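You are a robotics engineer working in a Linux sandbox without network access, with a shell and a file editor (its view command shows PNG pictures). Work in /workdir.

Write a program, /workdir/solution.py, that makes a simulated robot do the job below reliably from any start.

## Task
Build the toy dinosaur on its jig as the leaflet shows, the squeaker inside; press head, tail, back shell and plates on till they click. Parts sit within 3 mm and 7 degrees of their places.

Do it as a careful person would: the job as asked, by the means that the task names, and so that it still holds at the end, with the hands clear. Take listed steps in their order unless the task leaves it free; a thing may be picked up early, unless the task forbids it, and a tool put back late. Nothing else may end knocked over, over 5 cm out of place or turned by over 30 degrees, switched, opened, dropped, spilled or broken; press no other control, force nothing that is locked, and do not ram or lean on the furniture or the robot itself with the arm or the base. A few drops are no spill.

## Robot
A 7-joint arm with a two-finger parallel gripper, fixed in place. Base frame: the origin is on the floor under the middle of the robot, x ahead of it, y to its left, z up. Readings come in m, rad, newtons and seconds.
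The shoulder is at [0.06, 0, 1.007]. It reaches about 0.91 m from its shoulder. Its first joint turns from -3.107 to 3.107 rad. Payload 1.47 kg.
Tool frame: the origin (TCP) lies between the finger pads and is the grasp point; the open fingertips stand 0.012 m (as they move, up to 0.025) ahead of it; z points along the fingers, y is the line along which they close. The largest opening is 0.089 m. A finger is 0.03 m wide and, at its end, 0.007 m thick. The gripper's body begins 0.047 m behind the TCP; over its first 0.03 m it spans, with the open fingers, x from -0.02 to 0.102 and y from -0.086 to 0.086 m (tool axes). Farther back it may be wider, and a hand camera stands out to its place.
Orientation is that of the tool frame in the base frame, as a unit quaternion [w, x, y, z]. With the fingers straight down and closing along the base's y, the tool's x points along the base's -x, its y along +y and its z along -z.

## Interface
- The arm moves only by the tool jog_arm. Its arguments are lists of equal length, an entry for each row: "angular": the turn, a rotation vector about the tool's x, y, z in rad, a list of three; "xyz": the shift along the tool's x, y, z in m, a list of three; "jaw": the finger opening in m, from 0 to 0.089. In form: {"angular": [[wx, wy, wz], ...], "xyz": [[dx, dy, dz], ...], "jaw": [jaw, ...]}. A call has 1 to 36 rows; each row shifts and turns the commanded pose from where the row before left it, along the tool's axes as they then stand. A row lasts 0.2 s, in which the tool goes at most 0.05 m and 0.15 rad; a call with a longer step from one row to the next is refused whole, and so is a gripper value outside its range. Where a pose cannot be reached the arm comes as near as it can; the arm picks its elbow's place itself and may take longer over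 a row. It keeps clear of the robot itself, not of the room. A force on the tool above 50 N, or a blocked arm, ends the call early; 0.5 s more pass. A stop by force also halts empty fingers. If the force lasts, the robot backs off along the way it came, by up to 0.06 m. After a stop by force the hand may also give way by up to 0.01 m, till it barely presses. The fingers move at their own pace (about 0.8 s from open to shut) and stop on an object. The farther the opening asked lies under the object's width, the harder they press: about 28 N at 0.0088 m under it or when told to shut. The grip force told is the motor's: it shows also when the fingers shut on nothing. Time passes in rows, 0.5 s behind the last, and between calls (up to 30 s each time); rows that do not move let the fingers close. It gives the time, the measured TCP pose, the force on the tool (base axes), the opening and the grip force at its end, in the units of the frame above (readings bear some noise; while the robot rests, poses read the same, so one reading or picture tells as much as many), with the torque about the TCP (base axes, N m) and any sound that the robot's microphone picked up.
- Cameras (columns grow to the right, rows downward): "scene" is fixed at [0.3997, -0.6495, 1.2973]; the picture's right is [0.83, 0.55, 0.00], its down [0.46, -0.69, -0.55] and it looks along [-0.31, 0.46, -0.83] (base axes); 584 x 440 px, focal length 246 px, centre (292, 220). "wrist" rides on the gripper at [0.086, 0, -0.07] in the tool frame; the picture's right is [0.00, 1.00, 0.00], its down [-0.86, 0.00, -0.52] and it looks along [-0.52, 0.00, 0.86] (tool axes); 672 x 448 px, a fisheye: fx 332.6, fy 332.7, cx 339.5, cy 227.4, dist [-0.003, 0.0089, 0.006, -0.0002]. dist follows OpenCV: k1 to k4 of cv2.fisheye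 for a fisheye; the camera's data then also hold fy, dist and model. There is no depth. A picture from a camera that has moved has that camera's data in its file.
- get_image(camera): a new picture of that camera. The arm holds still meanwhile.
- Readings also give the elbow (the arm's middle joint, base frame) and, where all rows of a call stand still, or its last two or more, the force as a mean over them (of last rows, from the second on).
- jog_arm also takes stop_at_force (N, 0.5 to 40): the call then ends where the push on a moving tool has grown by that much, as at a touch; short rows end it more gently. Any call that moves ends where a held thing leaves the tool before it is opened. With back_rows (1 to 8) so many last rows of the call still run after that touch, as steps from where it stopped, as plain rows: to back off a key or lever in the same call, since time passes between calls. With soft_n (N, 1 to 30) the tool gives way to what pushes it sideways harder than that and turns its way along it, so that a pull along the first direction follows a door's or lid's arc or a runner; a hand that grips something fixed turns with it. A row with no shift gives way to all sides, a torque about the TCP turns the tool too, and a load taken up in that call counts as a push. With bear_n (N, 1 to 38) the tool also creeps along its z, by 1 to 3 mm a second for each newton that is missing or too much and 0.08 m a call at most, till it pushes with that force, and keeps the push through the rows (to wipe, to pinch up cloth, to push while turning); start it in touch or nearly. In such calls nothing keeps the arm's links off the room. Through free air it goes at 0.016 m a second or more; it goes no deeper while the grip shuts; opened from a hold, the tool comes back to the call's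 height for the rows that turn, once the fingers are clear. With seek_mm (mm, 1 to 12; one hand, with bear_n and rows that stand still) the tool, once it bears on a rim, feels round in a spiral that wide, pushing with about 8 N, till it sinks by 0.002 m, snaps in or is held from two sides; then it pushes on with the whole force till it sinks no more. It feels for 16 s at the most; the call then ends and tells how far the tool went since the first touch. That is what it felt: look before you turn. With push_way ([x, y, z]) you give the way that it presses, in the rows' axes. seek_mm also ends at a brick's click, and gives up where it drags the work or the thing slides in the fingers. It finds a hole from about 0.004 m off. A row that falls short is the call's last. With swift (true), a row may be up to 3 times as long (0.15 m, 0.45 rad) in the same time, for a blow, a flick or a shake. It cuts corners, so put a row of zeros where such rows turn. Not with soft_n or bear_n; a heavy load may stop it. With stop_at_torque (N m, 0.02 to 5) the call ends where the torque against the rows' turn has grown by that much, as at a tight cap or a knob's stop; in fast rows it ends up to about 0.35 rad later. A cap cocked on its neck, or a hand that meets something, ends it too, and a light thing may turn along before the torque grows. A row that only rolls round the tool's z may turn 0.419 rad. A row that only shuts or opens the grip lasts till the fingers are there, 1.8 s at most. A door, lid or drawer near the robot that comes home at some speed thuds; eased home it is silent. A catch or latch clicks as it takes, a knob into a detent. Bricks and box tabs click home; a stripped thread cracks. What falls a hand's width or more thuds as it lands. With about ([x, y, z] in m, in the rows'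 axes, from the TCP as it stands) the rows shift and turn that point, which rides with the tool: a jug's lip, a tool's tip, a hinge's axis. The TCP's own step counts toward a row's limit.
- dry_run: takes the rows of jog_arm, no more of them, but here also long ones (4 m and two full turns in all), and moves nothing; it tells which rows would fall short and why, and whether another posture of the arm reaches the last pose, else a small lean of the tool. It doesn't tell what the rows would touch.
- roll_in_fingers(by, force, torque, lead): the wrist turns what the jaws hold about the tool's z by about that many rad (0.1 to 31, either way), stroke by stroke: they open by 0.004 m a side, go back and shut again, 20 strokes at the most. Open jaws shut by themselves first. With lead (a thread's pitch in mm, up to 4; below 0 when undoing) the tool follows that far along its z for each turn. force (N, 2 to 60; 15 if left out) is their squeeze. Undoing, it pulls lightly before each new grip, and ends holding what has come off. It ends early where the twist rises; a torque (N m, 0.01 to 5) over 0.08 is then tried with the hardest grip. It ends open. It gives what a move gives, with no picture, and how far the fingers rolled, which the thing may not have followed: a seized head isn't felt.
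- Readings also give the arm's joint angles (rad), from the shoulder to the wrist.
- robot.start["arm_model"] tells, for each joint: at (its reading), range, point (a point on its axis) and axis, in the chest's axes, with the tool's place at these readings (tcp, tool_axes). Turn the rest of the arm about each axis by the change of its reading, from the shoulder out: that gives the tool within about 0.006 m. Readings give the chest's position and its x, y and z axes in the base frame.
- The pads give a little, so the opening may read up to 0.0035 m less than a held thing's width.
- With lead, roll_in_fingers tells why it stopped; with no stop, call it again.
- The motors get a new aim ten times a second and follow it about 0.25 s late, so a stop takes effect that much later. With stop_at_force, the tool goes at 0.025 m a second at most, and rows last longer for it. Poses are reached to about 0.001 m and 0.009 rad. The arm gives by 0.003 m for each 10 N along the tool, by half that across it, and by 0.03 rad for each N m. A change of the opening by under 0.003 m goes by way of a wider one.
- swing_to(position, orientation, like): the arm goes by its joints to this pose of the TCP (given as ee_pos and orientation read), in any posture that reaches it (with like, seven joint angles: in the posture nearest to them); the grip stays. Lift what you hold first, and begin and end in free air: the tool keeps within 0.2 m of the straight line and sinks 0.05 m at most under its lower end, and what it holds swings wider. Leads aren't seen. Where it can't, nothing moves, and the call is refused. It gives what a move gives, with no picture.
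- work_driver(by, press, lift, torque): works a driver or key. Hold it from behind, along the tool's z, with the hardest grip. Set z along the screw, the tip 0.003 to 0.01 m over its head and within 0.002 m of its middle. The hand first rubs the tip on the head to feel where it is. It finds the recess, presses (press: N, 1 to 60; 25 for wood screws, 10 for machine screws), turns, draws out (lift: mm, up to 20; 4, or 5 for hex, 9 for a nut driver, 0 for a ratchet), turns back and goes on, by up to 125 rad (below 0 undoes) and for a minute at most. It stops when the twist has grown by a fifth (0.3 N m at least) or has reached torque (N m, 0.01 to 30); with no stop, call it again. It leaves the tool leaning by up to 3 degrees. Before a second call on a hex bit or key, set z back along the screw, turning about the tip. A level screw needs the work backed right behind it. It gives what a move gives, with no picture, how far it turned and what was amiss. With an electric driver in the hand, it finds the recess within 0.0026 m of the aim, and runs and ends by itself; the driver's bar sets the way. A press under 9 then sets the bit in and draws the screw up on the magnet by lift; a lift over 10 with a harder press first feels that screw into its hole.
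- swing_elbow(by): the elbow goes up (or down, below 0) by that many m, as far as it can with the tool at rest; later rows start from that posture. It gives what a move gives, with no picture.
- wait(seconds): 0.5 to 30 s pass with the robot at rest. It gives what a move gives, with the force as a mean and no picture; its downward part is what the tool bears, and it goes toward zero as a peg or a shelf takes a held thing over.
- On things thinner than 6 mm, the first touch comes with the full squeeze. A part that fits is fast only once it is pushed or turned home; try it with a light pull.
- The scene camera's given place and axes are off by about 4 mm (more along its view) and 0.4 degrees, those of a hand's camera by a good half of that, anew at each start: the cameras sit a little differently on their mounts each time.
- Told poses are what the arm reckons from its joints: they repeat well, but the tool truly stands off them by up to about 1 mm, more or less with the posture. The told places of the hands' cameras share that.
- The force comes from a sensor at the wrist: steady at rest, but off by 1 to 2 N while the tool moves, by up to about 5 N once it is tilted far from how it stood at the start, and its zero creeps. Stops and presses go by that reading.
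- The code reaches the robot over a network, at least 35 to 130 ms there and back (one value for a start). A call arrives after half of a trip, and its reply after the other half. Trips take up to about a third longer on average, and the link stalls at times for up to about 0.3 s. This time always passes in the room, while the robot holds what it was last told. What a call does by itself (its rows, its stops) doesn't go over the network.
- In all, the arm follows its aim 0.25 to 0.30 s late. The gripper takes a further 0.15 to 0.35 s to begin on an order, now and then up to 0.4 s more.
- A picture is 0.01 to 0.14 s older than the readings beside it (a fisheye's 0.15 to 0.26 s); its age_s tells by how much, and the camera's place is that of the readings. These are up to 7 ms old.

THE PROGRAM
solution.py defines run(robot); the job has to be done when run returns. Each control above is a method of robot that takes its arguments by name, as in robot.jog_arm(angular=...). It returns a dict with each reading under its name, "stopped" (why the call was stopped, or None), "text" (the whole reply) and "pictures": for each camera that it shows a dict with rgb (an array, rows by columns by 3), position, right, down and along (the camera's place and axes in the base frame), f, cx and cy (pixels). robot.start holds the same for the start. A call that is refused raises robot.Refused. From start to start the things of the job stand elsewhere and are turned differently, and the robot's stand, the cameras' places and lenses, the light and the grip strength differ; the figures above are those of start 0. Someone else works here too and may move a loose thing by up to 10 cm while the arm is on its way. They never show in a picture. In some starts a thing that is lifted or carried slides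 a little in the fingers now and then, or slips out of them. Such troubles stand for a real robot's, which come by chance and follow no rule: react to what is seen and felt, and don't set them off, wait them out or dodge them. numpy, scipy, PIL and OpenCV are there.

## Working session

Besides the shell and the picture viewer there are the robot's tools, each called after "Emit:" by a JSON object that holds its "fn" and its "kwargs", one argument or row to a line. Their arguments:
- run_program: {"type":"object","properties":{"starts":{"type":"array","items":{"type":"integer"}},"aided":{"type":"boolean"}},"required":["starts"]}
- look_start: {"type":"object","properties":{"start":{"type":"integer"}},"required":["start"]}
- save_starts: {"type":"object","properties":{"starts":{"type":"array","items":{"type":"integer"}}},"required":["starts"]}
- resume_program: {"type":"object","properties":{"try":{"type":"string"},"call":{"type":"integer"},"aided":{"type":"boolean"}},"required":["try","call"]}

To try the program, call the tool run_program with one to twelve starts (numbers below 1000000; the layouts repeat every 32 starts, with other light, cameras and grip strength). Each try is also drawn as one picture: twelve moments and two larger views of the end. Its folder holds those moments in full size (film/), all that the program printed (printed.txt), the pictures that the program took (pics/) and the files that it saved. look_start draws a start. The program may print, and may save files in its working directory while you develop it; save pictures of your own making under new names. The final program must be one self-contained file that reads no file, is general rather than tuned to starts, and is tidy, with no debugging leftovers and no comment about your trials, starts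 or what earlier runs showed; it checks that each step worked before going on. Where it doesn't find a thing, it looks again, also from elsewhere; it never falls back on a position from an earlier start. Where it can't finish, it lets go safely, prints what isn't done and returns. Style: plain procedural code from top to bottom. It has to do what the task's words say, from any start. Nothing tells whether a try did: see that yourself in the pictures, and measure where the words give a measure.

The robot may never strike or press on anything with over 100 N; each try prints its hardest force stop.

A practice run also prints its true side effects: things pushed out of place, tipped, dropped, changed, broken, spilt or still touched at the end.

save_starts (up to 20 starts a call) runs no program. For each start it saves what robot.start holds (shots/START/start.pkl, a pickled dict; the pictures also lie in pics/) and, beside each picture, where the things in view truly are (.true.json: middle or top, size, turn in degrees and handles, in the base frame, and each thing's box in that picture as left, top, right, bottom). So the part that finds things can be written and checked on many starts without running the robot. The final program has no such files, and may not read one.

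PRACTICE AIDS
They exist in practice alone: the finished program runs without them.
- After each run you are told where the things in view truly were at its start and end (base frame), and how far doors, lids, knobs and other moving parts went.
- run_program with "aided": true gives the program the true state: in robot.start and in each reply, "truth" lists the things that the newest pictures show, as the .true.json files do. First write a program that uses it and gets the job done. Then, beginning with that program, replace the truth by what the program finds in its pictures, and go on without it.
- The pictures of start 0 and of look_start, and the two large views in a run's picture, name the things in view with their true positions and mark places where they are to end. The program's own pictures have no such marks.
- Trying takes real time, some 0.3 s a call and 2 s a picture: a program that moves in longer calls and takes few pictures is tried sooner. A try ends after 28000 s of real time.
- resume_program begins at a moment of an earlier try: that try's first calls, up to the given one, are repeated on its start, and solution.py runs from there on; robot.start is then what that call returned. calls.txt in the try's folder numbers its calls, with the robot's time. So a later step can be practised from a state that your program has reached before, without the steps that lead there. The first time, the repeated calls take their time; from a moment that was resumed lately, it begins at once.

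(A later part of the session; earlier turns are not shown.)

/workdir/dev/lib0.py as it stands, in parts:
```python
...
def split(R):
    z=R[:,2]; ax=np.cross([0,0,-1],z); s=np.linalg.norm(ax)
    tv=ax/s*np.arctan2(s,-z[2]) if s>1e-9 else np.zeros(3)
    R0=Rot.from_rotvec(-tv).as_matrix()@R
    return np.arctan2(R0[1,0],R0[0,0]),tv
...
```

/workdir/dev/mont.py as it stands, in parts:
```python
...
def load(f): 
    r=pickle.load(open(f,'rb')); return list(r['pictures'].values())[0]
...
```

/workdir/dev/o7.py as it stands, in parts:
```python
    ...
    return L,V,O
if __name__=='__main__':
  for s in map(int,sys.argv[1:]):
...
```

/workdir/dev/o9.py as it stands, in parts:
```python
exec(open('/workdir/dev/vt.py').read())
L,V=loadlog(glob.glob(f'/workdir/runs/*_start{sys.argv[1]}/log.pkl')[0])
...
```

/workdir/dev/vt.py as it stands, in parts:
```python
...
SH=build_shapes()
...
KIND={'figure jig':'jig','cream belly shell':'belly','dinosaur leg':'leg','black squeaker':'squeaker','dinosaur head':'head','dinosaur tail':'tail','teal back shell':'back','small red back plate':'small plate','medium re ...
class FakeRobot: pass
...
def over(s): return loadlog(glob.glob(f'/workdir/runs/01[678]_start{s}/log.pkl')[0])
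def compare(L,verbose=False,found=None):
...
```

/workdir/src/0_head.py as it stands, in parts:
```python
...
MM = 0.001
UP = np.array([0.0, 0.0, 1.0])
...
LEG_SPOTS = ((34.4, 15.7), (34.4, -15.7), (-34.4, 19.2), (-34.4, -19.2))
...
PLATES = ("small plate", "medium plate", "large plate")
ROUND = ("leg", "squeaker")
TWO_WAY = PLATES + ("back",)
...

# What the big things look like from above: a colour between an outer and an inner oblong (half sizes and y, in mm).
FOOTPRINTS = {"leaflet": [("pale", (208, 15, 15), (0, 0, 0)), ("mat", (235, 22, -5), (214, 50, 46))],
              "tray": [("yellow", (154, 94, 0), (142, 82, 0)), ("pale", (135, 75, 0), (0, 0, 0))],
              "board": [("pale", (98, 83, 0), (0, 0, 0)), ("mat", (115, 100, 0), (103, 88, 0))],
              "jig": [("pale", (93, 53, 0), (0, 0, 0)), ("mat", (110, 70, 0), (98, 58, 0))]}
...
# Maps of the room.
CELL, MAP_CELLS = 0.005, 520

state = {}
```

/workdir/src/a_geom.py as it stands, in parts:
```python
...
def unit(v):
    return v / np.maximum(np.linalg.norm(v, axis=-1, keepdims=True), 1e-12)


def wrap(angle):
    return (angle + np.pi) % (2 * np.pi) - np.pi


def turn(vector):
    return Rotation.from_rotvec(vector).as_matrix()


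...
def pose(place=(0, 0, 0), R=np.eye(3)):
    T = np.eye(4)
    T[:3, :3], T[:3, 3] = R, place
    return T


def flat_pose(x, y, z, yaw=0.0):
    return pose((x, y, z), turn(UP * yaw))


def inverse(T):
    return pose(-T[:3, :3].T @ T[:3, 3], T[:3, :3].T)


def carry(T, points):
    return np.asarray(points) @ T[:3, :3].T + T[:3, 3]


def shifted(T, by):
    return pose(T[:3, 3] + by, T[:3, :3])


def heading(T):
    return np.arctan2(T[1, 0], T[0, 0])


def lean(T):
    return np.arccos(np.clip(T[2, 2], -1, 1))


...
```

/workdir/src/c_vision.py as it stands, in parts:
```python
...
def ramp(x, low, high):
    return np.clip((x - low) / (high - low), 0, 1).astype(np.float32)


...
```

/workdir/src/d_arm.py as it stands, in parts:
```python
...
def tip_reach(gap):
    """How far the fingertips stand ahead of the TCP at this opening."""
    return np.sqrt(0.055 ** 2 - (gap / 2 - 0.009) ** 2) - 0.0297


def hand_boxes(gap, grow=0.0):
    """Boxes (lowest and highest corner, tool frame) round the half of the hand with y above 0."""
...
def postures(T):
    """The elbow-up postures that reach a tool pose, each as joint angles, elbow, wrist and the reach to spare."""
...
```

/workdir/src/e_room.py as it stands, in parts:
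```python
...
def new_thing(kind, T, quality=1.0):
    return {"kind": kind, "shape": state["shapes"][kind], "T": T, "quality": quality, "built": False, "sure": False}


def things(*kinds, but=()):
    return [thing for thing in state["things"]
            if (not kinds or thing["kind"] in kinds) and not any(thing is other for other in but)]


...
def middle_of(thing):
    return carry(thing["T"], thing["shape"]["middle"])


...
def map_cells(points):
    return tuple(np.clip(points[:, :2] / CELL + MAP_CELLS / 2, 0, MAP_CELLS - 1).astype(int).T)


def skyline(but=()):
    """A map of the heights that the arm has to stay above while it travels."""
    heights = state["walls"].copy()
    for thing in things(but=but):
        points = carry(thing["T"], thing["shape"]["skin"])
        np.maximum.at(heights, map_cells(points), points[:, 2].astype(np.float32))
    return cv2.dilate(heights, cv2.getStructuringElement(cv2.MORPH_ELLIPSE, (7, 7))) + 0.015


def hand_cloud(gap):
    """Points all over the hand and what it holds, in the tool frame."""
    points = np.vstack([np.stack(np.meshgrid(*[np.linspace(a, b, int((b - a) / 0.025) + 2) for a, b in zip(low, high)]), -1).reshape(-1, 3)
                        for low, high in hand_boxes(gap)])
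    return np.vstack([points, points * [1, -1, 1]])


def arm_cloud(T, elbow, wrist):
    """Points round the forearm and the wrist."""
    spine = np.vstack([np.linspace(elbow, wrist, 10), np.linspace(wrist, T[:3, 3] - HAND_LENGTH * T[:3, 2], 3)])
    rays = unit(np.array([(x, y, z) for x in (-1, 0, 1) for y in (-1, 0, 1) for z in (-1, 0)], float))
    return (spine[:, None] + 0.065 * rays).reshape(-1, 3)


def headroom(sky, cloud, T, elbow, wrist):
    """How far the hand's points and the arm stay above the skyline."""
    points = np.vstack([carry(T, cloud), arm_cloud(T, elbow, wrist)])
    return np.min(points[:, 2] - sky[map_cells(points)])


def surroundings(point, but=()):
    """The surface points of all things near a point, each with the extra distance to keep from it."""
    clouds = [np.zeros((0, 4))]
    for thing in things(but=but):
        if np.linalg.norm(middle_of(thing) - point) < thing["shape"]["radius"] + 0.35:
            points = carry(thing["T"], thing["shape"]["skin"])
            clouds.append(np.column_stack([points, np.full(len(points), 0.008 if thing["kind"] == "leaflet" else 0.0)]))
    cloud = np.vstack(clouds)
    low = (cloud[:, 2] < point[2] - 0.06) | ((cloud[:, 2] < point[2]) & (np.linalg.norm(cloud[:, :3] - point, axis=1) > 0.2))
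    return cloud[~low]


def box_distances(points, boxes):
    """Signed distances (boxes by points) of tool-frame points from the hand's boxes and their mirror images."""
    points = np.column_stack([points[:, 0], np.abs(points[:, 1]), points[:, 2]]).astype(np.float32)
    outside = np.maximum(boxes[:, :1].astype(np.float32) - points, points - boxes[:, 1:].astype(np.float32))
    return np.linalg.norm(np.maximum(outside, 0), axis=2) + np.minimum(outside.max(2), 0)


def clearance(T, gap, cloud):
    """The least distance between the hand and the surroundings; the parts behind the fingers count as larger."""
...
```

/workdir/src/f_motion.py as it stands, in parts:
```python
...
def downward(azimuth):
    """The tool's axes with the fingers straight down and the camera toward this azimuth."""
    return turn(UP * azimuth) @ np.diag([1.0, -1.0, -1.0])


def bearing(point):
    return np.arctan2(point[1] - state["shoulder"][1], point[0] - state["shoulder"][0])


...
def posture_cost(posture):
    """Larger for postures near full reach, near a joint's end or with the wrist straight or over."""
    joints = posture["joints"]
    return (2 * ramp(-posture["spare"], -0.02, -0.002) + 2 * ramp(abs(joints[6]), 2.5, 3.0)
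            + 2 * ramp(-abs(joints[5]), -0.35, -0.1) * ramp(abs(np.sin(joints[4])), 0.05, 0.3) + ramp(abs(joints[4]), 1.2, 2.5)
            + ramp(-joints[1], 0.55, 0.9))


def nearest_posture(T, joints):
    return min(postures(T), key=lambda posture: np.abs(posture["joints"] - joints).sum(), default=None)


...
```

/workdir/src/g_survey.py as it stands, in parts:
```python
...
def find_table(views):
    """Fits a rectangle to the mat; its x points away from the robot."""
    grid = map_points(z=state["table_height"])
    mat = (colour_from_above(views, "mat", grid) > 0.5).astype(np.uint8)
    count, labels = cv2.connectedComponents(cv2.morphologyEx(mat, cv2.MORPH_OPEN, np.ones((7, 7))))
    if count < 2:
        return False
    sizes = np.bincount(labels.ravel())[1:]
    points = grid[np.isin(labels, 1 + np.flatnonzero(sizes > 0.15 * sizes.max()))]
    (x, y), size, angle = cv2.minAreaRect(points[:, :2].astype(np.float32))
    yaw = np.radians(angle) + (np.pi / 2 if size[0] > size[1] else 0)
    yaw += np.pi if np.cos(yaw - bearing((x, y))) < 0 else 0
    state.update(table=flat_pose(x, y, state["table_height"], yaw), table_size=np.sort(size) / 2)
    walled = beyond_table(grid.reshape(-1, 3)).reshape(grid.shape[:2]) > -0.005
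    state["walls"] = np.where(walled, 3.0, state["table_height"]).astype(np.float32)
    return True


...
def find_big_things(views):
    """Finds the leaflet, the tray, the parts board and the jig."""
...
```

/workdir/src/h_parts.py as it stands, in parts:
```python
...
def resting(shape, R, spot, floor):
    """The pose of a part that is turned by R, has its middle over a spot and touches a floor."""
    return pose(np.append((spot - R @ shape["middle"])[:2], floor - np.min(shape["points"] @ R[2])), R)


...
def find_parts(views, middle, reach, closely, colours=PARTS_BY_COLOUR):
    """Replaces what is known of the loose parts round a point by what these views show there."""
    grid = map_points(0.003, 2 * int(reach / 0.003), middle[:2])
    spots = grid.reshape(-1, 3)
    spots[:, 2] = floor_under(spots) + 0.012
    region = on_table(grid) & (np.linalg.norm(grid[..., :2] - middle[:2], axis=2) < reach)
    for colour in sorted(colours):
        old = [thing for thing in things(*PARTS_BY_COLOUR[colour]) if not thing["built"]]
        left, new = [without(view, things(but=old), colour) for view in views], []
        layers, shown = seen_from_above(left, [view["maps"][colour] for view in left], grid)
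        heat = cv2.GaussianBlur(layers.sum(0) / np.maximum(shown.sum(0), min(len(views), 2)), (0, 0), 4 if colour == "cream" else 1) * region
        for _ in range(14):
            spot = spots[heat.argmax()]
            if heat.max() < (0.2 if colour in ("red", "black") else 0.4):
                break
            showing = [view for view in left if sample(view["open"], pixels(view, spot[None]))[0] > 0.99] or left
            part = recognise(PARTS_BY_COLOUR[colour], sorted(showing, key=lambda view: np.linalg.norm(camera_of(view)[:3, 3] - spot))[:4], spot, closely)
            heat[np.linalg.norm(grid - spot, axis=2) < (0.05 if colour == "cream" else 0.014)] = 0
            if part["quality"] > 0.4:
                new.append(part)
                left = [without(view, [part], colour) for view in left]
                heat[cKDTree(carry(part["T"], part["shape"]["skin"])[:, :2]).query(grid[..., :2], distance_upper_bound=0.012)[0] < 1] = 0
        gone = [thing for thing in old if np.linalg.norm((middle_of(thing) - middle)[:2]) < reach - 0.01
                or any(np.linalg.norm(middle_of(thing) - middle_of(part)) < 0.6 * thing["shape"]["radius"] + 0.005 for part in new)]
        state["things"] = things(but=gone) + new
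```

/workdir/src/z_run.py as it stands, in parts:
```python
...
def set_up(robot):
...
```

```bash
cd /workdir && cat dev/xl.py dev/x2.py; sed -n 60,140p dev/x1.py; ls runs | tail -30; cat show.sh
```

```text
import pickle, json
np.set_printoptions(precision=2,suppress=True,linewidth=200)
KIND={'figure jig':'jig','cream belly shell':'belly','dinosaur leg':'leg','black squeaker':'squeaker','dinosaur head':'head','dinosaur tail':'tail','teal back shell':'back','small red back plate':'small plate','medium red back plate':'medium plate','large red back plate':'large plate'}
N=[0]
def say(tag,r):
    extra={k:v for k,v in r.items() if k not in ('stopped','text','time_s','ee_pos','orientation','force','mean force','wrist_torque','finger_gap','finger_force','joint angles','elbow','chest position','chest axes','truth','pictures',"joints allow a turn about the tool's z of") and not k.startswith('stopped')}
    print(f"[{tag}] t={r['time_s']} p={np.array(r['ee_pos'])*1000} F={r['force']} M={r['wrist_torque']} gap={r['finger_gap']} ff={r['finger_force']} stop={str(r['stopped'])[:60]} {extra if extra else ''}")
    if extra: print('   TEXT',r['text'][-260:].replace('\n',' | '))
    return r
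def snap(name):
    r=state['robot'].get_image(camera='wrist'); N[0]+=1
    pickle.dump({'pictures':r['pictures'],'pose':(state['tool'][:3,3],state['tool'][:3,:3]),'gap':state['gap']},open(f'{N[0]:03d}_{name}.pkl','wb'))
    return make_view(r['pictures']['wrist'],state['tool'],state['gap'])
def go(T):
    P=postures(T); P.sort(key=lambda p:np.abs(p['joints']-state['joints']).sum()+5*abs(p['joints'][4]))
    r=swing(T,P[0]['joints']); e=inverse(T)@state['tool']
    print('swing t',r['time_s'],'err',e[:3,3]*1000,turn_vector(e)*1000,'dj',state['joints']-P[0]['joints'],r['stopped'])
def up(z=0.86):
    if state['tool'][2,3]<z-0.002: slide(shifted(state['tool'],UP*(z-state['tool'][2,3])))
def az_near(a,p,n=2):
    "azimuth a+k*2pi/n closest to the outward direction"
    return min((a+k*2*np.pi/n for k in range(n)),key=lambda x:abs(wrap(x-bearing(p))))
def measure(kind,T,az):
    sh=state['shapes'][kind]; c=carry(T,sh['middle']); views=[]
    for a in (az+0.9,az):
        go(aimed_at(c,0.2,downward(a))); slide(state['tool'],rest=1); views.append(snap(kind.replace(' ','')))
    best=None
    for flip in ((0,np.pi) if kind in('belly','head','tail') else (0,)):
        T0=pose(c,np.eye(3))@pose(R=turn(UP*flip))@pose(-c)@T
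        D,q=fit([(sh,T0)],views,[.004,.004,.001,.003,.003,.05],widths=(6,4,3,2,1.5,1,1))
        if best is None or q>best[1]: best=(D@T0,q)
    print('measured',kind,best[0][:3,3]*1000,np.degrees(heading(best[0])),'q',best[1])
    return best[0]
def grab(T,az,local,tipz,width,margin):
    "fingers down, pad centre over local xy, tips at tipz above the part's bottom"
    p=carry(T,[local[0],local[1],tipz+tip_reach(width)])
    G=pose(p,downward(az)); state['jaw']=min(0.089,width+2*margin)
    slide(shifted(G,UP*0.05)); slide(shifted(G,UP*0.05),rest=2); say('down',slide(G,stride=0.012,rest=1))
    say('shut',set_jaw(0)); inhand=inverse(state['tool'])@T
    slide(state['tool'],rest=1); snap('gripped'); print('inhand',inhand[:3,3]*1000)
    say('lift',slide(shifted(state['tool'],UP*0.03),stride=0.01)); up(0.88)
    return inhand
def hover(kind,inhand,goal,parents,spin=1,h=0.03):
    sh=state['shapes'][kind]
    if spin>2:
        G=pose(goal[:3,3],downward(az_near(heading(parents[0][1])+np.pi/2,goal[:3,3]))); G=shifted(G,goal[:3,3]-(G@inhand)[:3,3])
    else:
        G=min((goal@pose(R=turn(UP*k*2*np.pi/spin))@inverse(inhand) for k in range(spin)),key=lambda g:abs(wrap(heading(g)-bearing(g[:3,3]))))
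    go(shifted(G,UP*0.08)); slide(shifted(G,UP*h),rest=2)
    v=snap('hover_'+kind.replace(' ','')); T=state['tool']@inhand
    res=[]
    for dz in (0,3,6,9):
        T0=shifted(T,-UP*dz*MM); D,q=fit([(sh,T0)],[v],[.001,.0007,.002,.03,.03,.02],axes=state['tool'][:3,:3],widths=(6,4,3,2,1.5,1,1)); res.append((q-0.01*dz,D@T0@inverse(T))); print('   dz',dz,q,(inverse(state['tool'])@D@T0)[:3,3]*1000)
    q,D=max(res,key=lambda r:r[0])
    T=D@T; new=inverse(state['tool'])@T; print('in hand moved',(new[:3,3]-inhand[:3,3])*1000,turn_vector(new@inverse(inhand))*1000,'q',q)
    D2,q2=fit(parents,[v],[.002,.002,.001,.002,.002,.01],screens=[(sh,T)],widths=(4,3,2,1.5,1,1))
    g2=D2@goal; print('goal moved',(g2[:3,3]-goal[:3,3])*1000,turn_vector(D2)*1000,'q',q2)
    R=G[:3,:3]
    if spin<=2:
        dy=wrap((heading(g2)-heading(pose(R=R)@new))*spin)/spin; R=turn(UP*dy)@R
    G=pose(g2[:3,3]-R@new[:3,3],R)
    return G,new
def setdown(G,inhand,goal,above,forces):
    A=shifted(G,UP*above); slide(A,stride=0.01,rest=2); print('aim err',(state['tool'][:3,3]-A[:3,3])*1000)
    for f in forces:
        r=say(f'push {f}',slide(shifted(state['tool'],-UP*(state['tool'][2,3]-G[2,3]+0.008)),stride=0.003,stop_at_force=f))
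        print('      part above goal',((state['tool']@inhand)[:3,3]-goal[:3,3])*1000)
def release(margin):
    say('open',set_jaw(state['gap']+2*margin+0.002)); say('up',slide(shifted(state['tool'],UP*0.03),stride=0.01)); up()
def press(p,az,forces,depth=0.016):
    set_jaw(0); T=pose(p+UP*(tip_reach(0)+0.008),downward(az)); slide(shifted(T,UP*0.03)); slide(T,rest=2)
    for f in forces:
        r=say(f'press {f}',slide(shifted(state['tool'],-UP*depth),stride=0.002,stop_at_force=f))
        print('      tip above point',(state['tool'][2,3]-tip_reach(0)-p[2])*1000)
    up()
def run(robot):
    boot(robot); SH=state['shapes']
    B=J0@pose((0,-0.0003,0.0329)); az=heading(state['tool'])
    T=flat_pose(0.48514,0.25584,0.74305,np.radians(-157.03)); az=az_near(heading(T),T[:3,3]); state['jaw']=0.08; T=measure('back',T,az); az=az_near(heading(T),T[:3,3])
    built=[(SH['belly'],B)]
    ih=grab(T,az,(0,0),0.008,0.059,0.008); goal=B@pose((0,0,0.032))
    G,ih=hover('back',ih,goal,built,2,0.03); setdown(G,ih,goal,0.012,(2,4,8,12,16,20)); release(0.006); press(carry(B,[0.0,0,0.0742]),heading(state['tool'])+1.57,(2,8,12,16,20,25,30))
    state['jaw']=0.06; K=measure('back',goal,az_near(heading(B),B[:3,3])); print('back on belly',(inverse(B)@K)[:3,3]*1000)
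    if abs(wrap(heading(K)-bearing(K[:3,3])))>np.pi/2: K=K@pose(R=turn(UP*np.pi))
    built=[(SH['back'],K)]
    for k,x,z,(px,py,pz,yaw) in (('small plate',-44.3,27,(0.620,-0.211,0.739,-127)),('medium plate',-23.1,31.5,(0.553,-0.259,0.739,-92)),('large plate',0,32.2,(0.520,-0.401,0.747,-90))):
        T=flat_pose(px,py,pz,np.radians(yaw)); az=az_near(heading(T),T[:3,3]); state['jaw']=0.03; T=measure(k,T,az); az=az_near(heading(T),T[:3,3])
        if abs(wrap(heading(T)-az))>1.5: T=T@pose(R=turn(UP*np.pi))
        ih=grab(T,az,(0.005,0),0.014,0.0098,0.008); goal=K@pose((x*MM,0,z*MM))
        G,ih=hover(k,ih,goal,built,2,0.025); setdown(G,ih,goal,0.015,(2,4,6,8,12,16,20)); release(0.003)
    for a in (1.5,0,-1.5):
        go(aimed_at(K[:3,3],0.25,downward(heading(K)+a))); slide(state['tool'],rest=1); snap('end')
def setdown(G,inhand,goal,above,forces):
    A=shifted(G,UP*above); slide(A,stride=0.01,rest=2); print('aim err',(state['tool'][:3,3]-A[:3,3])*1000)
    for f in forces:
        r=say(f'push {f}',slide(shifted(state['tool'],-UP*(state['tool'][2,3]-G[2,3]+0.008)),stride=0.003,stop_at_force=f))
        print('      part above goal',((state['tool']@inhand)[:3,3]-goal[:3,3])*1000)
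def release(margin):
    say('open',set_jaw(state['gap']+2*margin+0.002)); say('up',slide(shifted(state['tool'],UP*0.03),stride=0.01)); up()
def run(robot):
    set_up(robot); SH=state['shapes']
    state['mat']=mat_colour(robot.start['pictures']['wrist']['rgb'])
    parts={}
    for t in robot.start['truth']:
        if t['name'] in KIND:
            k=KIND[t['name']]; yaw=np.radians(t['yaw'])+(np.pi if k in('jig','belly','head') else 0)
            T=flat_pose(t['centre'][0],t['centre'][1],t['foot_top_z'][0],yaw); m=SH[k]['middle']*[1,1,0]
            if not any(np.linalg.norm((T@pose(-m))[:3,3]-o[:3,3])<1e-3 for o in parts.get(k,[])): parts.setdefault(k,[]).append(T@pose(-m))
    J=parts['jig'][0]; views=[]
    for a,d in ((2.2,0.22),(0.8,0.2),(0,0.3),(-0.8,0.2),(-2.2,0.22)):
        go(aimed_at(J[:3,3],d,downward(bearing(J[:3,3])+a))); slide(state['tool'],rest=1); views.append(snap('jig'))
    D,q=fit([(SH['jig'],J)],views,[.01,.01,.005,.002,.002,.1],widths=(8,6,4,3,2,1.5,1,1),calibrate=True); J=D@J; state['calibrated']=True
    print('jig',J[:3,3]*1000,q,'mount',state['mount_fix'][:3,3]*1000); pickle.dump((state['mount_fix'],J),open('cal.pkl','wb'))
    built=[(SH['jig'],J)]
    for T,(x,y) in zip(parts['leg'],LEG_SPOTS):
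        az=bearing(T[:3,3]); state['jaw']=0.045; T=measure('leg',T,az)
        ih=grab(T,az,(0,0),0.012,0.022,0.008); goal=J@pose((x*MM,y*MM,0.014))
        G,ih=hover('leg',ih,goal,built,99,0.02); setdown(G,ih,goal,0.012,(3,)); release(0.003); built.append((SH['leg'],goal))
    T=parts['belly'][0]; az=az_near(heading(T),T[:3,3]); state['jaw']=0.08; T=measure('belly',T,az); az=az_near(heading(T),T[:3,3])
    ih=grab(T,az,(0,0),0.024,0.059,0.008); B=J@pose((0,0,0.034))
    G,ih=hover('belly',ih,B,built,1,0.03); setdown(G,ih,B,0.014,(3,6)); release(0.006)
    state['jaw']=0.06; B=measure('belly',B,az_near(heading(B),B[:3,3])); print('belly on jig',(inverse(J)@B)[:3,3]*1000)
    built=[(SH['belly'],B)]
    T=parts['squeaker'][0]; az=bearing(T[:3,3]); state['jaw']=0.045; T=measure('squeaker',T,az)
    ih=grab(T,az,(0,0),0.013,0.026,0.008); goal=B@pose((0,0,0.022))
    G,ih=hover('squeaker',ih,goal,built,99,0.025); setdown(G,ih,goal,0.012,(3,)); release(0.003)
    for k,s in (('head',1),('tail',-1)):
        T=parts[k][0]; az=az_near(heading(T),T[:3,3]); state['jaw']=0.04; T=measure(k,T,az); az=az_near(heading(T),T[:3,3])
        ih=grab(T,az,(-0.005,0),0.007,0.019,0.008); goal=B@flat_pose(s*POST_X*MM,0,0.022,0 if s>0 else np.pi)
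        G,ih=hover(k,ih,goal,built,1,0.025); setdown(G,ih,goal,0.018,(2,3,3,4,4,5,5,6)); release(0.001)
        state['jaw']=0.04; T=measure(k,goal,az_near(heading(B),B[:3,3])); print(k,'on belly',(inverse(B)@T)[:3,3]*1000)
    T=parts['back'][0]; az=az_near(heading(T),T[:3,3]); state['jaw']=0.08; T=measure('back',T,az); az=az_near(heading(T),T[:3,3])
    ih=grab(T,az,(0,0),0.008,0.059,0.008); goal=B@pose((0,0,0.032))
    G,ih=hover('back',ih,goal,built,2,0.03); setdown(G,ih,goal,0.012,(2,3,3,4,4,5,5,6)); release(0.006)
    state['jaw']=0.06; K=measure('back',goal,az_near(heading(B),B[:3,3])); print('back on belly',(inverse(B)@K)[:3,3]*1000)
    if abs(wrap(heading(K)-bearing(K[:3,3])))>np.pi/2: K=K@pose(R=turn(UP*np.pi))
    built=[(SH['back'],K)]
    for k,x,z in (('small plate',-44.3,27),('medium plate',-23.1,31.5),('large plate',0,32.2),('medium plate',23.1,31.5),('small plate',44.3,27)):
        T=parts[k].pop(); az=az_near(heading(T),T[:3,3]); state['jaw']=0.03; T=measure(k,T,az); az=az_near(heading(T),T[:3,3])
        if abs(wrap(heading(T)-az))>1.5: T=T@pose(R=turn(UP*np.pi))
        ih=grab(T,az,(0.005,0),0.014,0.0098,0.008); goal=K@pose((x*MM,0,z*MM))
        G,ih=hover(k,ih,goal,built,2,0.025); setdown(G,ih,goal,0.015,(2,3,3,4,4,5)); release(0.003)
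    for a in (1.5,0,-1.5):
        go(aimed_at(K[:3,3],0.25,downward(heading(K)+a))); slide(state['tool'],rest=1); snap('end')
017_start44
017_start45
017_start46
017_start47
017_start48
017_start49
017_start50
017_start51
017_start52
017_start53
017_start54
017_start55
018_start56
018_start57
018_start58
018_start59
018_start60
018_start61
018_start62
018_start63
019_start65
019_start67
019_start68
019_start72
019_start74
019_start77
019_start81
019_start82
019_start87
019_start89
#!/bin/sh
grep -v "^   TEXT\|^swing" runs/$1*/printed.txt | sed 's/stop=stopped in row \([0-9]*\): the force on the tool changed by as much a/stop \1/' | cut -c1-200
```

```bash
cd /workdir && grep -h "^\[shut\]\|^measured\|^\[lift\]" runs/007*/printed.txt runs/011*/printed.txt | sed 's/p=.*gap/gap/' | cut -c1-110 | head -60; grep -h -B1 -A2 "snap" runs/011*/printed.txt | cut -c1-330 | head -24; python3 - <<'E'
import pickle,glob
L=pickle.load(open('/workdir/runs/019_start65/log.pkl','rb'))
print(L['truth'][0]); print([t for t in L['truth'] if t.get('tilt')][:3]); print(L['start'].keys())
E
```

```text
measured leg [ 543.14 -316.39  745.17] -120.07414210627633 q 0.7601777518639776
[shut] t=36.0 gap=0.0224 ff=22.2 stop=None {"joints allow a turn about the tool's z of": [3.665, -3.665]}
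[lift] t=37.4 gap=0.0224 ff=21.9 stop=None {"joints allow a turn about the tool's z of": [3.665, -3.665]}
measured leg [ 335.9  -137.13  739.42] -135.80716441673647 q 0.7376268664484005
[shut] t=59.7 gap=0.0227 ff=21.7 stop=None {"joints allow a turn about the tool's z of": [3.142, -3.142]}
[lift] t=61.1 gap=0.0227 ff=22.3 stop=None {"joints allow a turn about the tool's z of": [3.84, -3.84]}
measured leg [ 602.18 -275.74  739.32] -60.2370311445811 q 0.7647742243554391
[shut] t=84.6 gap=0.0224 ff=21.9 stop=None {"joints allow a turn about the tool's z of": [3.491, -3.491]}
[lift] t=86.0 gap=0.0224 ff=21.6 stop=None {"joints allow a turn about the tool's z of": [3.491, -3.491]}
measured leg [ 418.06 -407.6   744.41] -79.0513935758327 q 0.7458992694515503
[shut] t=110.6 gap=0.0227 ff=21.9 stop=None {"joints allow a turn about the tool's z of": [3.665, -3.665]}
[lift] t=112.1 gap=0.0227 ff=21.7 stop=None {"joints allow a turn about the tool's z of": [3.665, -3.665]}
measured belly [311.78 174.96 739.59] -101.77489645282816 q 0.8492282294287
[shut] t=136.7 gap=0.0584 ff=21.6 stop=None {"joints allow a turn about the tool's z of": [4.014, -2.443]}
[lift] t=138.1 gap=0.0584 ff=21.2 stop=None {"joints allow a turn about the tool's z of": [4.538, -2.443]}
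measured belly [ 459.34 -145.45  771.75] 90.1995799340281 q 0.8363104042813547
measured squeaker [ 635.29 -398.89  739.18] 87.0005915120838 q 0.8932548357426842
[shut] t=173.1 gap=0.0256 ff=21.7 stop=None {"joints allow a turn about the tool's z of": [3.316, -3.316]}
[lift] t=174.5 gap=0.0256 ff=22.1 stop=None {"joints allow a turn about the tool's z of": [3.316, -3.316]}
measured head [356.6  -72.36 738.86] -170.76463428013008 q 0.8110156268106664
[shut] t=198.1 gap=0.0179 ff=22.1 stop=None {"joints allow a turn about the tool's z of": [3.491, -2.618]}
[lift] t=199.5 gap=0.0179 ff=22.0 stop=None {"joints allow a turn about the tool's z of": [4.189, -2.793]}
measured head [ 459.68 -110.05  795.62] 90.69189226891322 q 0.6608727351513874
measured tail [642.46 188.38 739.08] -101.98930801461341 q 0.7738572892224223
[shut] t=240.7 gap=0.0185 ff=22.3 stop=None {"joints allow a turn about the tool's z of": [4.538, -2.443]}
[lift] t=242.2 gap=0.0185 ff=21.7 stop=None {"joints allow a turn about the tool's z of": [4.538, -2.443]}
measured tail [ 459.6  -181.49  793.95] -90.499209637783 q 0.625103175276692
measured back [485.14 255.84 743.05] -157.02949893459763 q 0.7032089309686032
[shut] t=285.8 gap=0.0588 ff=21.6 stop=None {"joints allow a turn about the tool's z of": [3.665, -3.84]}
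[lift] t=287.2 gap=0.0588 ff=21.7 stop=None {"joints allow a turn about the tool's z of": [3.665, -3.84]}
measured back [ 459.73 -146.37  803.71] 90.11207253743493 q 0.7850146913526562
measured back [485.05 255.74 743.01] -156.88113327017916 q 0.7083085909256397
[shut] t=301.0 gap=0.0588 ff=21.7 stop=None 
[lift] t=303.5 gap=0.0588 ff=21.2 stop=None 
measured back [ 459.27 -145.95  802.31] 90.09787564961371 q 0.8003824784528999
measured small plate [ 620.07 -211.2   739.15] -125.563541005099 q 0.6661051779662976
[shut] t=367.6 gap=0.01 ff=22.1 stop=None 
[lift] t=370.1 gap=0.01 ff=22.0 stop=None 
measured medium plate [ 553.27 -259.31  739.81] -91.1388650486187 q 0.7323487379597108
[shut] t=404.8 gap=0.01 ff=21.7 stop=None 
[lift] t=407.3 gap=0.01 ff=22.6 stop=None 
measured large plate [ 520.15 -401.2   747.16] -89.41995773829785 q 0.7095123308258212
[shut] t=439.8 gap=0.01 ff=21.8 stop=None 
[lift] t=442.4 gap=0.01 ff=22.8 stop=None 
      part above goal [-0.85 -1.38  4.96]
[push 4] t=314.8 p=[ 460.6 -143.6  832. ] F=[0.2, 1.4, -0.5] M=[-0.01, -0.01, 0.0] gap=0.0588 ff=21.7 stop=stopped in row 5: the force on the tool changed by as much a {'heard': 'snap'}
   TEXT position: [-0.0001, -0.0001, 1.007] | chest axes: [[1.0, 0.0, 0.0], [0.0, 1.0, 0.0], [0.0, 0.0, 1.0]] | heard: snap | stopped in row 5: the force on the tool changed by as much as was asked; the commanded pose now lies on the row's line, as far along as the tool got
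      part above goal [ 0.21 -0.64 -0.04]
[push 8] t=316.1 p=[ 460.6 -143.7  831.9] F=[0.3, 2.9, 0.8] M=[0.06, -0.04, 0.0] gap=0.0588 ff=22.1 stop=stopped in row 3: the force on the tool changed by as much a 
--
      part above goal [ 0.63 -0.71 10.41]
[push 4] t=381.1 p=[ 461.1 -106.5  871.4] F=[-0.4, 2.6, 0.2] M=[0.06, -0.07, 0.03] gap=0.01 ff=22.1 stop=stopped in row 5: the force on the tool changed by as much a {'heard': 'snap'}
   TEXT n: [-0.0001, -0.0001, 1.007] | chest axes: [[1.0, 0.0, 0.0], [0.0, 1.0, -0.0001], [0.0, 0.0001, 1.0]] | heard: snap | stopped in row 5: the force on the tool changed by as much as was asked; the commanded pose now lies on the row's line, as far along as the tool got
      part above goal [ 0.38 -0.26  2.71]
[push 6] t=382.3 p=[ 461.6 -106.4  871.4] F=[-0.4, 3.0, 0.9] M=[0.02, -0.05, 0.03] gap=0.01 ff=21.5 stop=stopped in row 3: the force on the tool changed by as much a 
--
aim err [ 0.05 -0.41  0.12]
[push 2] t=415.0 p=[ 460.7 -127.9  874.9] F=[-0.3, 0.9, 0.0] M=[-0.05, 0.05, 0.01] gap=0.01 ff=22.0 stop=stopped in row 7: the force on the tool changed by as much a {'heard': 'snap'}
   TEXT position: [-0.0001, -0.0001, 1.007] | chest axes: [[1.0, 0.0, 0.0], [0.0, 1.0, 0.0], [0.0, 0.0, 1.0]] | heard: snap | stopped in row 7: the force on the tool changed by as much as was asked; the commanded pose now lies on the row's line, as far along as the tool got
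      part above goal [ 0.6  -0.3   2.08]
[push 4] t=416.2 p=[ 461.1 -127.8  873.8] F=[-0.5, 0.7, -0.1] M=[-0.05, -0.03, 0.02] gap=0.01 ff=21.5 stop=stopped in row 3: the force on the tool changed by as much a 
--
aim err [0.36 0.24 0.01]
[push 2] t=450.6 p=[ 460.5 -151.   873.9] F=[-0.6, 0.8, -0.5] M=[-0.07, 0.01, 0.0] gap=0.01 ff=21.9 stop=stopped in row 6: the force on the tool changed by as much a {'heard': 'snap'}
   TEXT position: [-0.0001, -0.0001, 1.007] | chest axes: [[1.0, 0.0, 0.0], [0.0, 1.0, 0.0], [0.0, 0.0, 1.0]] | heard: snap | stopped in row 6: the force on the tool changed by as much as was asked; the commanded pose now lies on the row's line, as far along as the tool got
      part above goal [ 0.33 -0.49  2.43]
[push 4] t=451.9 p=[ 460.9 -150.9  872.9] F=[-0.3, 0.9, -1.2] M=[-0.12, -0.02, 0.0] gap=0.01 ff=21.9 stop=stopped in row 3: the force on the tool changed by as much a 
{'name': 'figure jig', 'centre': [0.534, 0.187, 0.75], 'size': [0.19, 0.11, 0.02], 'yaw': -45.0, 'tilt': 0, 'foot_top_z': [0.74, 0.76]}
[{'name': 'cream belly shell', 'centre': [0.263, 0.519, 0.763], 'size': [0.126, 0.059, 0.038], 'yaw': -177.0, 'tilt': 6, 'foot_top_z': [0.738, 0.788]}, {'name': 'dinosaur leg', 'centre': [0.785, 0.064, 0.757], 'size': [0.024, 0.024, 0.028], 'yaw': -125.0, 'tilt': 18, 'foot_top_z': [0.739, 0.774]}, {'name': 'medium red back plate', 'centre': [0.761, -0.134, 0.745], 'size': [0.019, 0.01, 0.036], 'yaw': 45.0, 'tilt': 90, 'foot_top_z': [0.74, 0.75]}]
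dict_keys(['stopped', 'text', 'time_s', 'ee_pos', 'orientation', 'force', 'wrist_torque', 'finger_gap', 'finger_force', 'joint angles', 'elbow', 'chest position', 'chest axes', 'truth', 'pictures', 'arm_model'])
```

```bash
cd /workdir && python3 - <<'E'
p='src/h_parts.py'; s=open(p).read()
s=s.replace('floor - np.min(shape["points"] @ R[2])','floor - np.min(shape["skin"] @ R[2])')
s=s.replace('''            if part["quality"] > 0.4:
                new.append(part)''','''            if part["quality"] > (0.4 if closely else 0.3):
                new.append(part)''')
open(p,'w').write(s)
E
cat > dev/q1.py <<'E'
# cache the things of each layout (truth places, vision's turn for lying ones)
exec(open('/workdir/dev/vt.py').read())
for s in map(int,sys.argv[1:]):
    L,O=over(s); find_table(O); find_big_things(O); big=list(things())
    find_parts(O,state['table'][:3,3],0.72,False)
    print(s,' | '.join(x.replace(' plate','') for x in compare(L) if 'MISS' in x or 'EXTRA' in x or ('->' in x and x.split('->')[1][0]!=' ' and x.split('->')[0] not in PLATES)),flush=True)
    out=[(t['kind'],t['T']) for t in big]; P=things(but=big)
    for t in L['truth']:
        k=KIND[t['name']]
        if k in FOOTPRINTS: continue
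        sh=SH[k]; c=np.array(t['centre']); yaw=np.radians(t['yaw'])+(np.pi if k in('belly','head') else 0); R=turn(UP*yaw)
        if t['tilt']>10:
            p=min(P,key=lambda p:np.linalg.norm(middle_of(p)-c)); z=p['T'][:3,2]
            a=np.arctan2(z[1],z[0])+np.pi/2 if lean(p['T'])>0.1 else yaw
            R=turn(UP*a)@turn([np.radians(t['tilt']),0,0])
        m=sh['middle'].copy()
        T=pose(c-R@m,R); T[2,3]+=t['foot_top_z'][0]+0.0005-carry(T,sh['skin'])[:,2].min()
        if 0<t['tilt']<=10: T[2,3]=c[2]-0.019
        out.append((k,T))
    pickle.dump({'things':out,'table':state['table'],'table_size':state['table_size'],'walls':state['walls'],'start':{k:v for k,v in L['start'].items() if k!='truth'}},open(f'/workdir/dev/lay/{s-32}.pkl','wb'))
E
mkdir -p dev/lay; (python3 dev/q1.py $(seq 32 47) > /tmp/a.txt 2>&1 &  python3 dev/q1.py $(seq 48 63) > /tmp/b.txt 2>&1; wait); cat /tmp/a.txt /tmp/b.txt
```

```text
32 
33 EXTRA large [0.214 0.717 0.762] q0.52 | EXTRA large [0.16  0.646 0.762] q0.37 | EXTRA small [0.177 0.677 0.745] q0.37 | EXTRA large [0.133 0.64  0.762] q0.55 | EXTRA large [0.197 0.694 0.762] q0.38 | EXTRA medium [0.232 0.733 0.758] q0.49
34 
35 
36 EXTRA squeaker [ 0.871 -0.028  0.756] q0.30
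37 EXTRA squeaker [0.627 0.721 0.753] q0.31
38 EXTRA squeaker [ 0.903 -0.34   0.753] q0.40
39 
40 
41 
42 
43 EXTRA squeaker [0.295 0.199 0.767] q0.45 | EXTRA belly [0.028 0.744 0.759] q0.48
44 
45 
46 EXTRA squeaker [ 0.888 -0.353  0.753] q0.48 | EXTRA squeaker [ 0.826 -0.351  0.753] q0.38
47 EXTRA squeaker [0.909 0.362 0.753] q0.49 | EXTRA belly [0.011 0.475 0.77 ] q0.38
48 
49 EXTRA squeaker [0.535 0.248 0.756] q0.32 | EXTRA belly [0.5   0.066 0.763] q0.35
50 EXTRA squeaker [0.303 0.326 0.757] q0.49
51 
52 
53 
54 EXTRA squeaker [ 0.827 -0.294  0.753] q0.30 | EXTRA belly [0.411 0.558 0.759] q0.38
55 EXTRA squeaker [ 0.857 -0.294  0.753] q0.41
56 EXTRA squeaker [0.246 0.309 0.753] q0.32 | EXTRA squeaker [0.697 0.701 0.753] q0.45
57 EXTRA squeaker [0.887 0.31  0.753] q0.52 | EXTRA squeaker [0.839 0.274 0.753] q0.33
58 EXTRA squeaker [0.89  0.168 0.756] q0.38
59 EXTRA squeaker [ 0.771 -0.281  0.753] q0.37
60 EXTRA squeaker [0.918 0.336 0.753] q0.34
61 EXTRA squeaker [0.788 0.011 0.753] q0.32
62 EXTRA squeaker [ 0.38  -0.106  0.77 ] q0.30
63 
```

```bash
cd /workdir && python3 - <<'E'
p='src/0_head.py'; s=open(p).read()
s=s.replace('''# What the big things look like from above''','''# Grips: the closing line's turn from the part's y (degrees), the height of the pinch on the part's axis, the width
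# there, and how far the fingertips may reach past the pinch, the best first (mm).
GRIPS = {"leg": [(0, 20, 22.5, (8, 5, 3))], "squeaker": [(0, 18, 25.8, (6, 4.5, 3))],
         "belly": [(0, 33, 58.6, (9, 6, 3))], "back": [(0, 14, 59, (6, 4, 2))],
         "head": [(0, 11, 18.3, (5, 3, 1.5))], "tail": [(0, 11, 18.6, (5, 3, 1.5))],
         "small plate": [(0, 17.6, 10, (5, 3.6, 2.5)), (90, 17.6, 15.8, (4, 2.5))],
         "medium plate": [(0, 20.4, 10, (7, 5, 3)), (90, 20.4, 19.2, (4, 2.5))],
         "large plate": [(0, 23.2, 10, (9, 6, 3)), (90, 23.2, 22.2, (4, 2.5))]}
# The fingers can't follow head and tail all the way into the belly shell; they let go this much higher (mm).
LET_GO_HIGH = {"head": 5, "tail": 5}

# What the big things look like from above''')
s=s.replace("CELL, MAP_CELLS = 0.005, 520","CELL, MAP_CELLS = 0.005, 520\nTRAVEL_HEIGHT = 0.06")
open(p,'w').write(s)
p='src/e_room.py'; s=open(p).read()
s=s.replace('''def skyline(but=()):
    """A map of the heights that the arm has to stay above while it travels."""
    heights = state["walls"].copy()
''','''def skyline(but=(), least=TRAVEL_HEIGHT):
    """A map of the heights that the arm has to stay above while it travels."""
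    heights = np.maximum(state["walls"], np.float32(state["table_height"] + least - 0.015))
''')
s=s.replace('''        if np.linalg.norm(middle_of(thing) - point) < thing["shape"]["radius"] + 0.35:''','''        if thing["quality"] > 0.45 and np.linalg.norm(middle_of(thing) - point) < thing["shape"]["radius"] + 0.35:''')
open(p,'w').write(s)
E
cat > src/i_plan.py <<'E'


# ---------------------------------------------------------------- choosing a grip that suits both ends of a move

def clears_own_part(shape, in_hand, width):
    """Whether a held part touches the hand with the pads alone."""
    return box_distances(carry(in_hand, shape["skin"][::2]), hand_boxes(width + 1.5 * MM)[1:]).min() > 1.5 * MM


def grips_for(kind):
    """All ways to hold a part, the best first. Each gives the part's pose in the tool's frame."""
    found = []
    for spin, height, width, depths in GRIPS[kind]:
        for flip in (0,) if kind in ROUND + TWO_WAY else (0, 180):
            for tilt in range(-90, 91, 15):
                axes = turn(UP * np.radians(spin + flip)) @ turn([0, np.radians(tilt), 0]) @ downward(0)
                for rank, depth in enumerate(depths):
                    for side in (0, 3, -3, 5.5, -5.5, 8, -8, 10, -10, 12, -12):
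                        pinch = np.array([side * MM, 0, tip_reach(width * MM) - depth * MM])
                        found.append({"in_hand": pose(pinch - axes.T @ UP * height * MM, axes.T), "width": width * MM, "pinch": pinch,
                                      "across": spin > 0, "cost": spin / 36 + 0.7 * (tilt / 45) ** 2 + 0.5 * rank + 1.5 * (side / 12) ** 2})
    return sorted(found, key=lambda grip: grip["cost"])


def alike_poses(kind, T):
    """The poses in which a part is the same as in this one."""
    if kind in ROUND and lean(T) > 0.05:
        T = pose(T[:3, 3], np.column_stack([np.cross(unit(np.cross(UP, T[:3, 2])), T[:3, 2]), unit(np.cross(UP, T[:3, 2])), T[:3, 2]]))
    count = 24 if kind in ROUND else 2 if kind in TWO_WAY else 1
    return [T @ flat_pose(0, 0, 0, 2 * np.pi * k / count) for k in range(count)]


def site(point, but=()):
    """What the hand and the arm have to keep clear of when they work at a point."""
    return {"cloud": surroundings(point, but), "sky": skyline(but), "low_sky": skyline(but, least=0.015)}


def stance(T, width, margins, least, where, load, dearest):
    """The best way for the arm to come straight down to a tool pose, with the widest opening that has room there."""
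    slant = np.arccos(-T[2, 2].clip(-1, 1))
    options = sorted(postures(T), key=posture_cost) if slant < 1.6 else []
    if not options or 0.8 * slant ** 2 + posture_cost(options[0]) > dearest:
        return None
    shut, rooms = clearance(T, width, where["cloud"]), []
    for margin, cost in margins if shut > least else ():
        room = min(clearance(shifted(T, lift * UP), width + 2 * margin, where["cloud"]) for lift in (0, 0.012, 0.035))
        if room > least:
            rooms.append((cost + 3 * ramp(-min(room, shut), -least - 0.004, -least) ** 2, margin))
        if room > least + 0.004:
            break
    for posture in options if rooms else ():
        cost, margin = min(rooms)
        arm = arm_cloud(T, posture["elbow"], posture["wrist"])
        lift = 0.003 - headroom(where["sky"], np.vstack([hand_cloud(width + 2 * margin), load]), T, posture["elbow"], posture["wrist"])
        if lift < 0.18 and np.all(arm[:, 2] > where["low_sky"][map_cells(arm)]):
            above = nearest_posture(shifted(T, lift * UP), posture["joints"])
            if above and np.abs(above["joints"] - posture["joints"]).max() < 0.5 + 3 * lift:
                cost += 0.8 * slant ** 2 + max(posture_cost(posture), posture_cost(above)) + 5 * lift
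                return {"tool": T, "above": shifted(T, lift * UP), "joints": above["joints"], "opening": width + 2 * margin, "cost": cost}
    return None


def best_stance(tools, joints, dearest, *details):
    best = None
    for T in sorted(tools, key=lambda T: abs(wrap(heading(T) - bearing(T[:3, 3])))):
        found = stance(T, *details, best["cost"] if best else dearest)
        if found:
            found["cost"] += 0.15 * np.abs(found["joints"] - joints).max()
            best = found if found["cost"] < (best["cost"] if best else dearest) else best
    return best


def plan_pick(part, grip, where, dearest):
    tools = [T @ inverse(grip["in_hand"]) for T in alike_poses(part["kind"], part["T"])]
    margins = ((7 * MM, 0), (4.5 * MM, 0.5), (3 * MM, 1.5))
    return best_stance(tools, state["joints"], dearest, grip["width"], margins, 0.8 * MM, where, np.zeros((0, 3)))


def plan_place(part, grip, goals, where, joints, dearest):
    """The best stance for setting a part that is held so at one of the goals."""
    high, load = LET_GO_HIGH.get(part["kind"], 0) * MM * UP, carry(grip["in_hand"], part["shape"]["skin"][::4])
    tools = [shifted(T, high) @ inverse(grip["in_hand"]) for goal in goals for T in alike_poses(part["kind"], goal)]
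    best = best_stance(tools, joints, dearest, grip["width"], ((4 * MM, 0), (2 * MM, 0.3)), -0.3 * MM, where, load)
    return best and dict(best, goal=shifted(best["tool"] @ grip["in_hand"], -high))


def plan_move(part, goals, dearest=20.0):
    """The cheapest grip with which the part can be both picked up and set at one of the goals; None if there is none."""
    source, target, best = site(middle_of(part), [part]), site(goals[0][:3, 3], [part]), None
    for grip in grips_for(part["kind"]):
        left = (best["cost"] if best else dearest) - grip["cost"]
        if left < 0.3:
            break
        pick = plan_pick(part, grip, source, left)
        place = pick and plan_place(part, grip, goals, target, pick["joints"], left - pick["cost"])
        if place and clears_own_part(part["shape"], grip["in_hand"], grip["width"]):
            best = {"grip": grip, "pick": pick, "place": place, "cost": grip["cost"] + pick["cost"] + place["cost"]}
    return best
E
cat > dev/q2.py <<'E'
exec(open('/workdir/dev/vt.py').read())
def loadlay(n):
    D=pickle.load(open(f'/workdir/dev/lay/{n}.pkl','rb')); r=FakeRobot(); r.start=D['start']
    global build_shapes
    keep=build_shapes; build_shapes=lambda: SH
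    set_up(r); build_shapes=keep
    state.update(table=D['table'],table_size=D['table_size'],walls=D['walls'],things=[new_thing(k,T) for k,T in D['things']])
def desc(p):
    if not p: return 'NONE'
    g=p['grip']; tl=lambda T:np.degrees(np.arccos(-T[2,2].clip(-1,1)))
    return f"c{p['cost']:.1f}(g{g['cost']:.1f} p{p['pick']['cost']:.1f} q{p['place']['cost']:.1f}){' W' if g['across'] else ''} s{g['pinch'][0]*1000:.0f} d{(tip_reach(g['width'])-g['pinch'][2])*1000:.1f} t{tl(p['pick']['tool']):.0f}/{tl(p['place']['tool']):.0f} m{(p['pick']['opening']-g['width'])*500:.1f}"
if __name__=='__main__':
  thr=float(sys.argv[1])
  for n in map(int,sys.argv[2:]):
    loadlay(n); J=things('jig')[0]['T']; B=J@pose((0,0,.0329)); K=B@pose((0,0,.031)); out=[]
    seq=[('leg',J@pose((x*MM,y*MM,.014))) for x,y in LEG_SPOTS]+[('belly',B),('squeaker',B@pose((0,0,.022))),('head',B@pose((.0363,0,.022))),('tail',B@flat_pose(-.0363,0,.022,np.pi)),('back',K)]
    seq+=[(k,K@pose((x*MM,0,z*MM))) for k,x,z in (('small plate',-44.3,27.5),('medium plate',-23.1,31.5),('large plate',0,32.2),('medium plate',23.1,31.5),('small plate',44.3,27.5))]
    t0=time.time()
    for k,G in seq:
        part=[t for t in things(k) if not t['built']][0]; t1=time.time(); p=plan_move(part,[G]); c=middle_of(part)
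        if not p or p['cost']>thr: out.append(f"{k} r{np.hypot(c[0]-.06,c[1]):.2f} L{np.degrees(lean(part['T'])):.0f} {desc(p)} {time.time()-t1:.0f}s")
        part.update(T=G,built=True)
    print(n,f'jig r{np.hypot(J[0,3]-.06,J[1,3]):.2f} {time.time()-t0:.0f}s',' | '.join(out).replace(' plate',''),flush=True)
E
python3 dev/q2.py 0 12
```

```text
12 jig r0.43 37s leg r0.58 L0 c1.2(g0.3 p0.5 q0.4) s-6 d8.0 t0/0 m7.0 7s | leg r0.31 L0 c1.0(g0.1 p0.6 q0.3) s3 d8.0 t0/0 m7.0 4s | leg r0.61 L0 c0.9(g0.0 p0.6 q0.4) s0 d8.0 t0/0 m7.0 4s | leg r0.54 L0 c0.9(g0.0 p0.6 q0.3) s0 d8.0 t0/0 m7.0 5s | belly r0.31 L0 c0.9(g0.0 p0.4 q0.4) s0 d9.0 t0/0 m7.0 0s | squeaker r0.70 L0 c1.0(g0.0 p0.6 q0.4) s0 d6.0 t0/0 m7.0 3s | head r0.27 L0 c2.3(g0.3 p0.6 q1.4) s-6 d5.0 t0/0 m7.0 3s | tail r0.60 L0 c2.2(g0.3 p0.5 q1.4) s-6 d5.0 t0/0 m7.0 3s | back r0.50 L0 c1.5(g0.5 p0.6 q0.4) s0 d4.0 t0/0 m7.0 1s | small r0.60 L0 c1.2(g0.1 p0.6 q0.5) s0 d5.0 t15/15 m7.0 1s | medium r0.56 L0 c1.3(g0.3 p0.6 q0.4) s-6 d7.0 t0/0 m7.0 2s | large r0.61 L0 c1.2(g0.3 p0.5 q0.4) s-6 d9.0 t0/0 m7.0 1s | medium r0.62 L0 c1.4(g0.3 p0.6 q0.6) s-6 d7.0 t0/0 m7.0 2s | small r0.73 L0 c1.9(g0.4 p0.7 q0.8) s6 d5.0 t15/15 m7.0 1s
```

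```bash
cd /workdir && python3 - <<'E'
p='src/i_plan.py'; s=open(p).read()
s=s.replace("+ 5 * lift\n","+ 5 * max(0, lift - 0.08)\n")
s=s.replace('''    for T in sorted(tools, key=lambda T: abs(wrap(heading(T) - bearing(T[:3, 3])))):
        found = stance(T, *details, best["cost"] if best else dearest)
        if found:
            found["cost"] += 0.15 * np.abs(found["joints"] - joints).max()
            best = found if found["cost"] < (best["cost"] if best else dearest) else best
    return best''','''    for T in sorted(tools, key=lambda T: abs(wrap(heading(T) - bearing(T[:3, 3])))):
        found = stance(T, *details, dearest)
        if found and found["cost"] + 0.05 * np.abs(found["joints"] - joints).max() < dearest:
            best = dict(found, cost=found["cost"] + 0.05 * np.abs(found["joints"] - joints).max())
            dearest = best["cost"] - 0.15
            if dearest < 0.05:
                break
    return best''')
open(p,'w').write(s)
E
(python3 dev/q2.py 4 $(seq 0 15) > /tmp/a.txt 2>&1 &  python3 dev/q2.py 4 $(seq 16 31) > /tmp/b.txt 2>&1; wait); cat /tmp/a.txt /tmp/b.txt
```

```text
0 jig r0.40 13s small r0.76 L0 NONE 1s
1 jig r0.51 12s medium r0.71 L90 NONE 1s | small r0.83 L0 c7.4(g3.3 p2.9 q1.2) s-10 d2.5 t60/60 m7.0 1s
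2 jig r0.41 9s 
3 jig r0.42 8s small r0.52 L76 NONE 3s
4 jig r0.42 15s head r0.42 L0 NONE 4s | small r0.85 L0 c5.8(g1.8 p1.1 q2.9) s3 d2.5 t45/45 m7.0 1s
5 jig r0.47 18s small r0.51 L0 c6.9(g3.7 p0.2 q3.0) W s-8 d2.5 t15/15 m7.0 10s | small r0.83 L0 NONE 1s
6 jig r0.45 5s 
7 jig r0.45 7s medium r0.85 L0 NONE 0s
8 jig r0.56 33s leg r0.58 L92 c8.5(g3.0 p3.2 q2.2) s-3 d3.0 t17/75 m7.0 11s | leg r0.50 L93 NONE 12s | small r0.81 L0 NONE 2s
9 jig r0.52 16s 
10 jig r0.41 11s medium r0.84 L0 NONE 1s
11 jig r0.42 8s 
12 jig r0.43 7s 
13 jig r0.46 12s tail r0.40 L0 NONE 2s | small r0.77 L0 c6.3(g3.1 p0.2 q3.0) W s0 d2.5 t15/15 m7.0 1s
14 jig r0.41 6s 
15 jig r0.42 7s small r0.68 L76 NONE 0s
16 jig r0.40 7s 
17 jig r0.46 14s small r0.46 L76 NONE 5s | medium r0.74 L0 NONE 2s
18 jig r0.39 19s head r0.58 L0 NONE 1s | back r0.75 L0 NONE 0s | small r0.43 L90 c11.4(g7.3 p0.7 q3.4) W s12 d2.5 t0/90 m7.0 11s | medium r0.54 L90 NONE 3s
19 jig r0.41 10s 
20 jig r0.47 8s small r0.83 L0 NONE 1s
21 jig r0.44 9s medium r0.87 L0 NONE 1s
22 jig r0.31 7s 
23 jig r0.37 7s small r0.85 L0 NONE 1s
24 jig r0.48 10s tail r0.35 L0 NONE 2s | small r0.80 L0 c4.5(g2.3 p1.0 q1.2) s-10 d5.0 t60/60 m7.0 1s
25 jig r0.53 16s leg r0.57 L94 c7.6(g3.0 p2.5 q2.1) s-3 d3.0 t19/75 m7.0 11s | tail r0.81 L0 NONE 0s | medium r0.83 L0 c5.2(g2.9 p1.2 q1.1) s-8 d3.0 t60/60 m7.0 1s
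26 jig r0.37 8s small r0.66 L90 NONE 2s
27 jig r0.36 7s small r0.73 L0 NONE 1s
28 jig r0.40 10s medium r0.69 L90 NONE 1s | small r0.85 L0 NONE 1s
29 jig r0.54 14s head r0.49 L0 NONE 4s | medium r0.61 L90 NONE 3s | small r0.85 L0 c6.4(g1.9 p1.2 q3.3) s-8 d3.6 t45/45 m7.0 1s
30 jig r0.32 7s 
31 jig r0.51 11s medium r0.85 L0 NONE 1s
```

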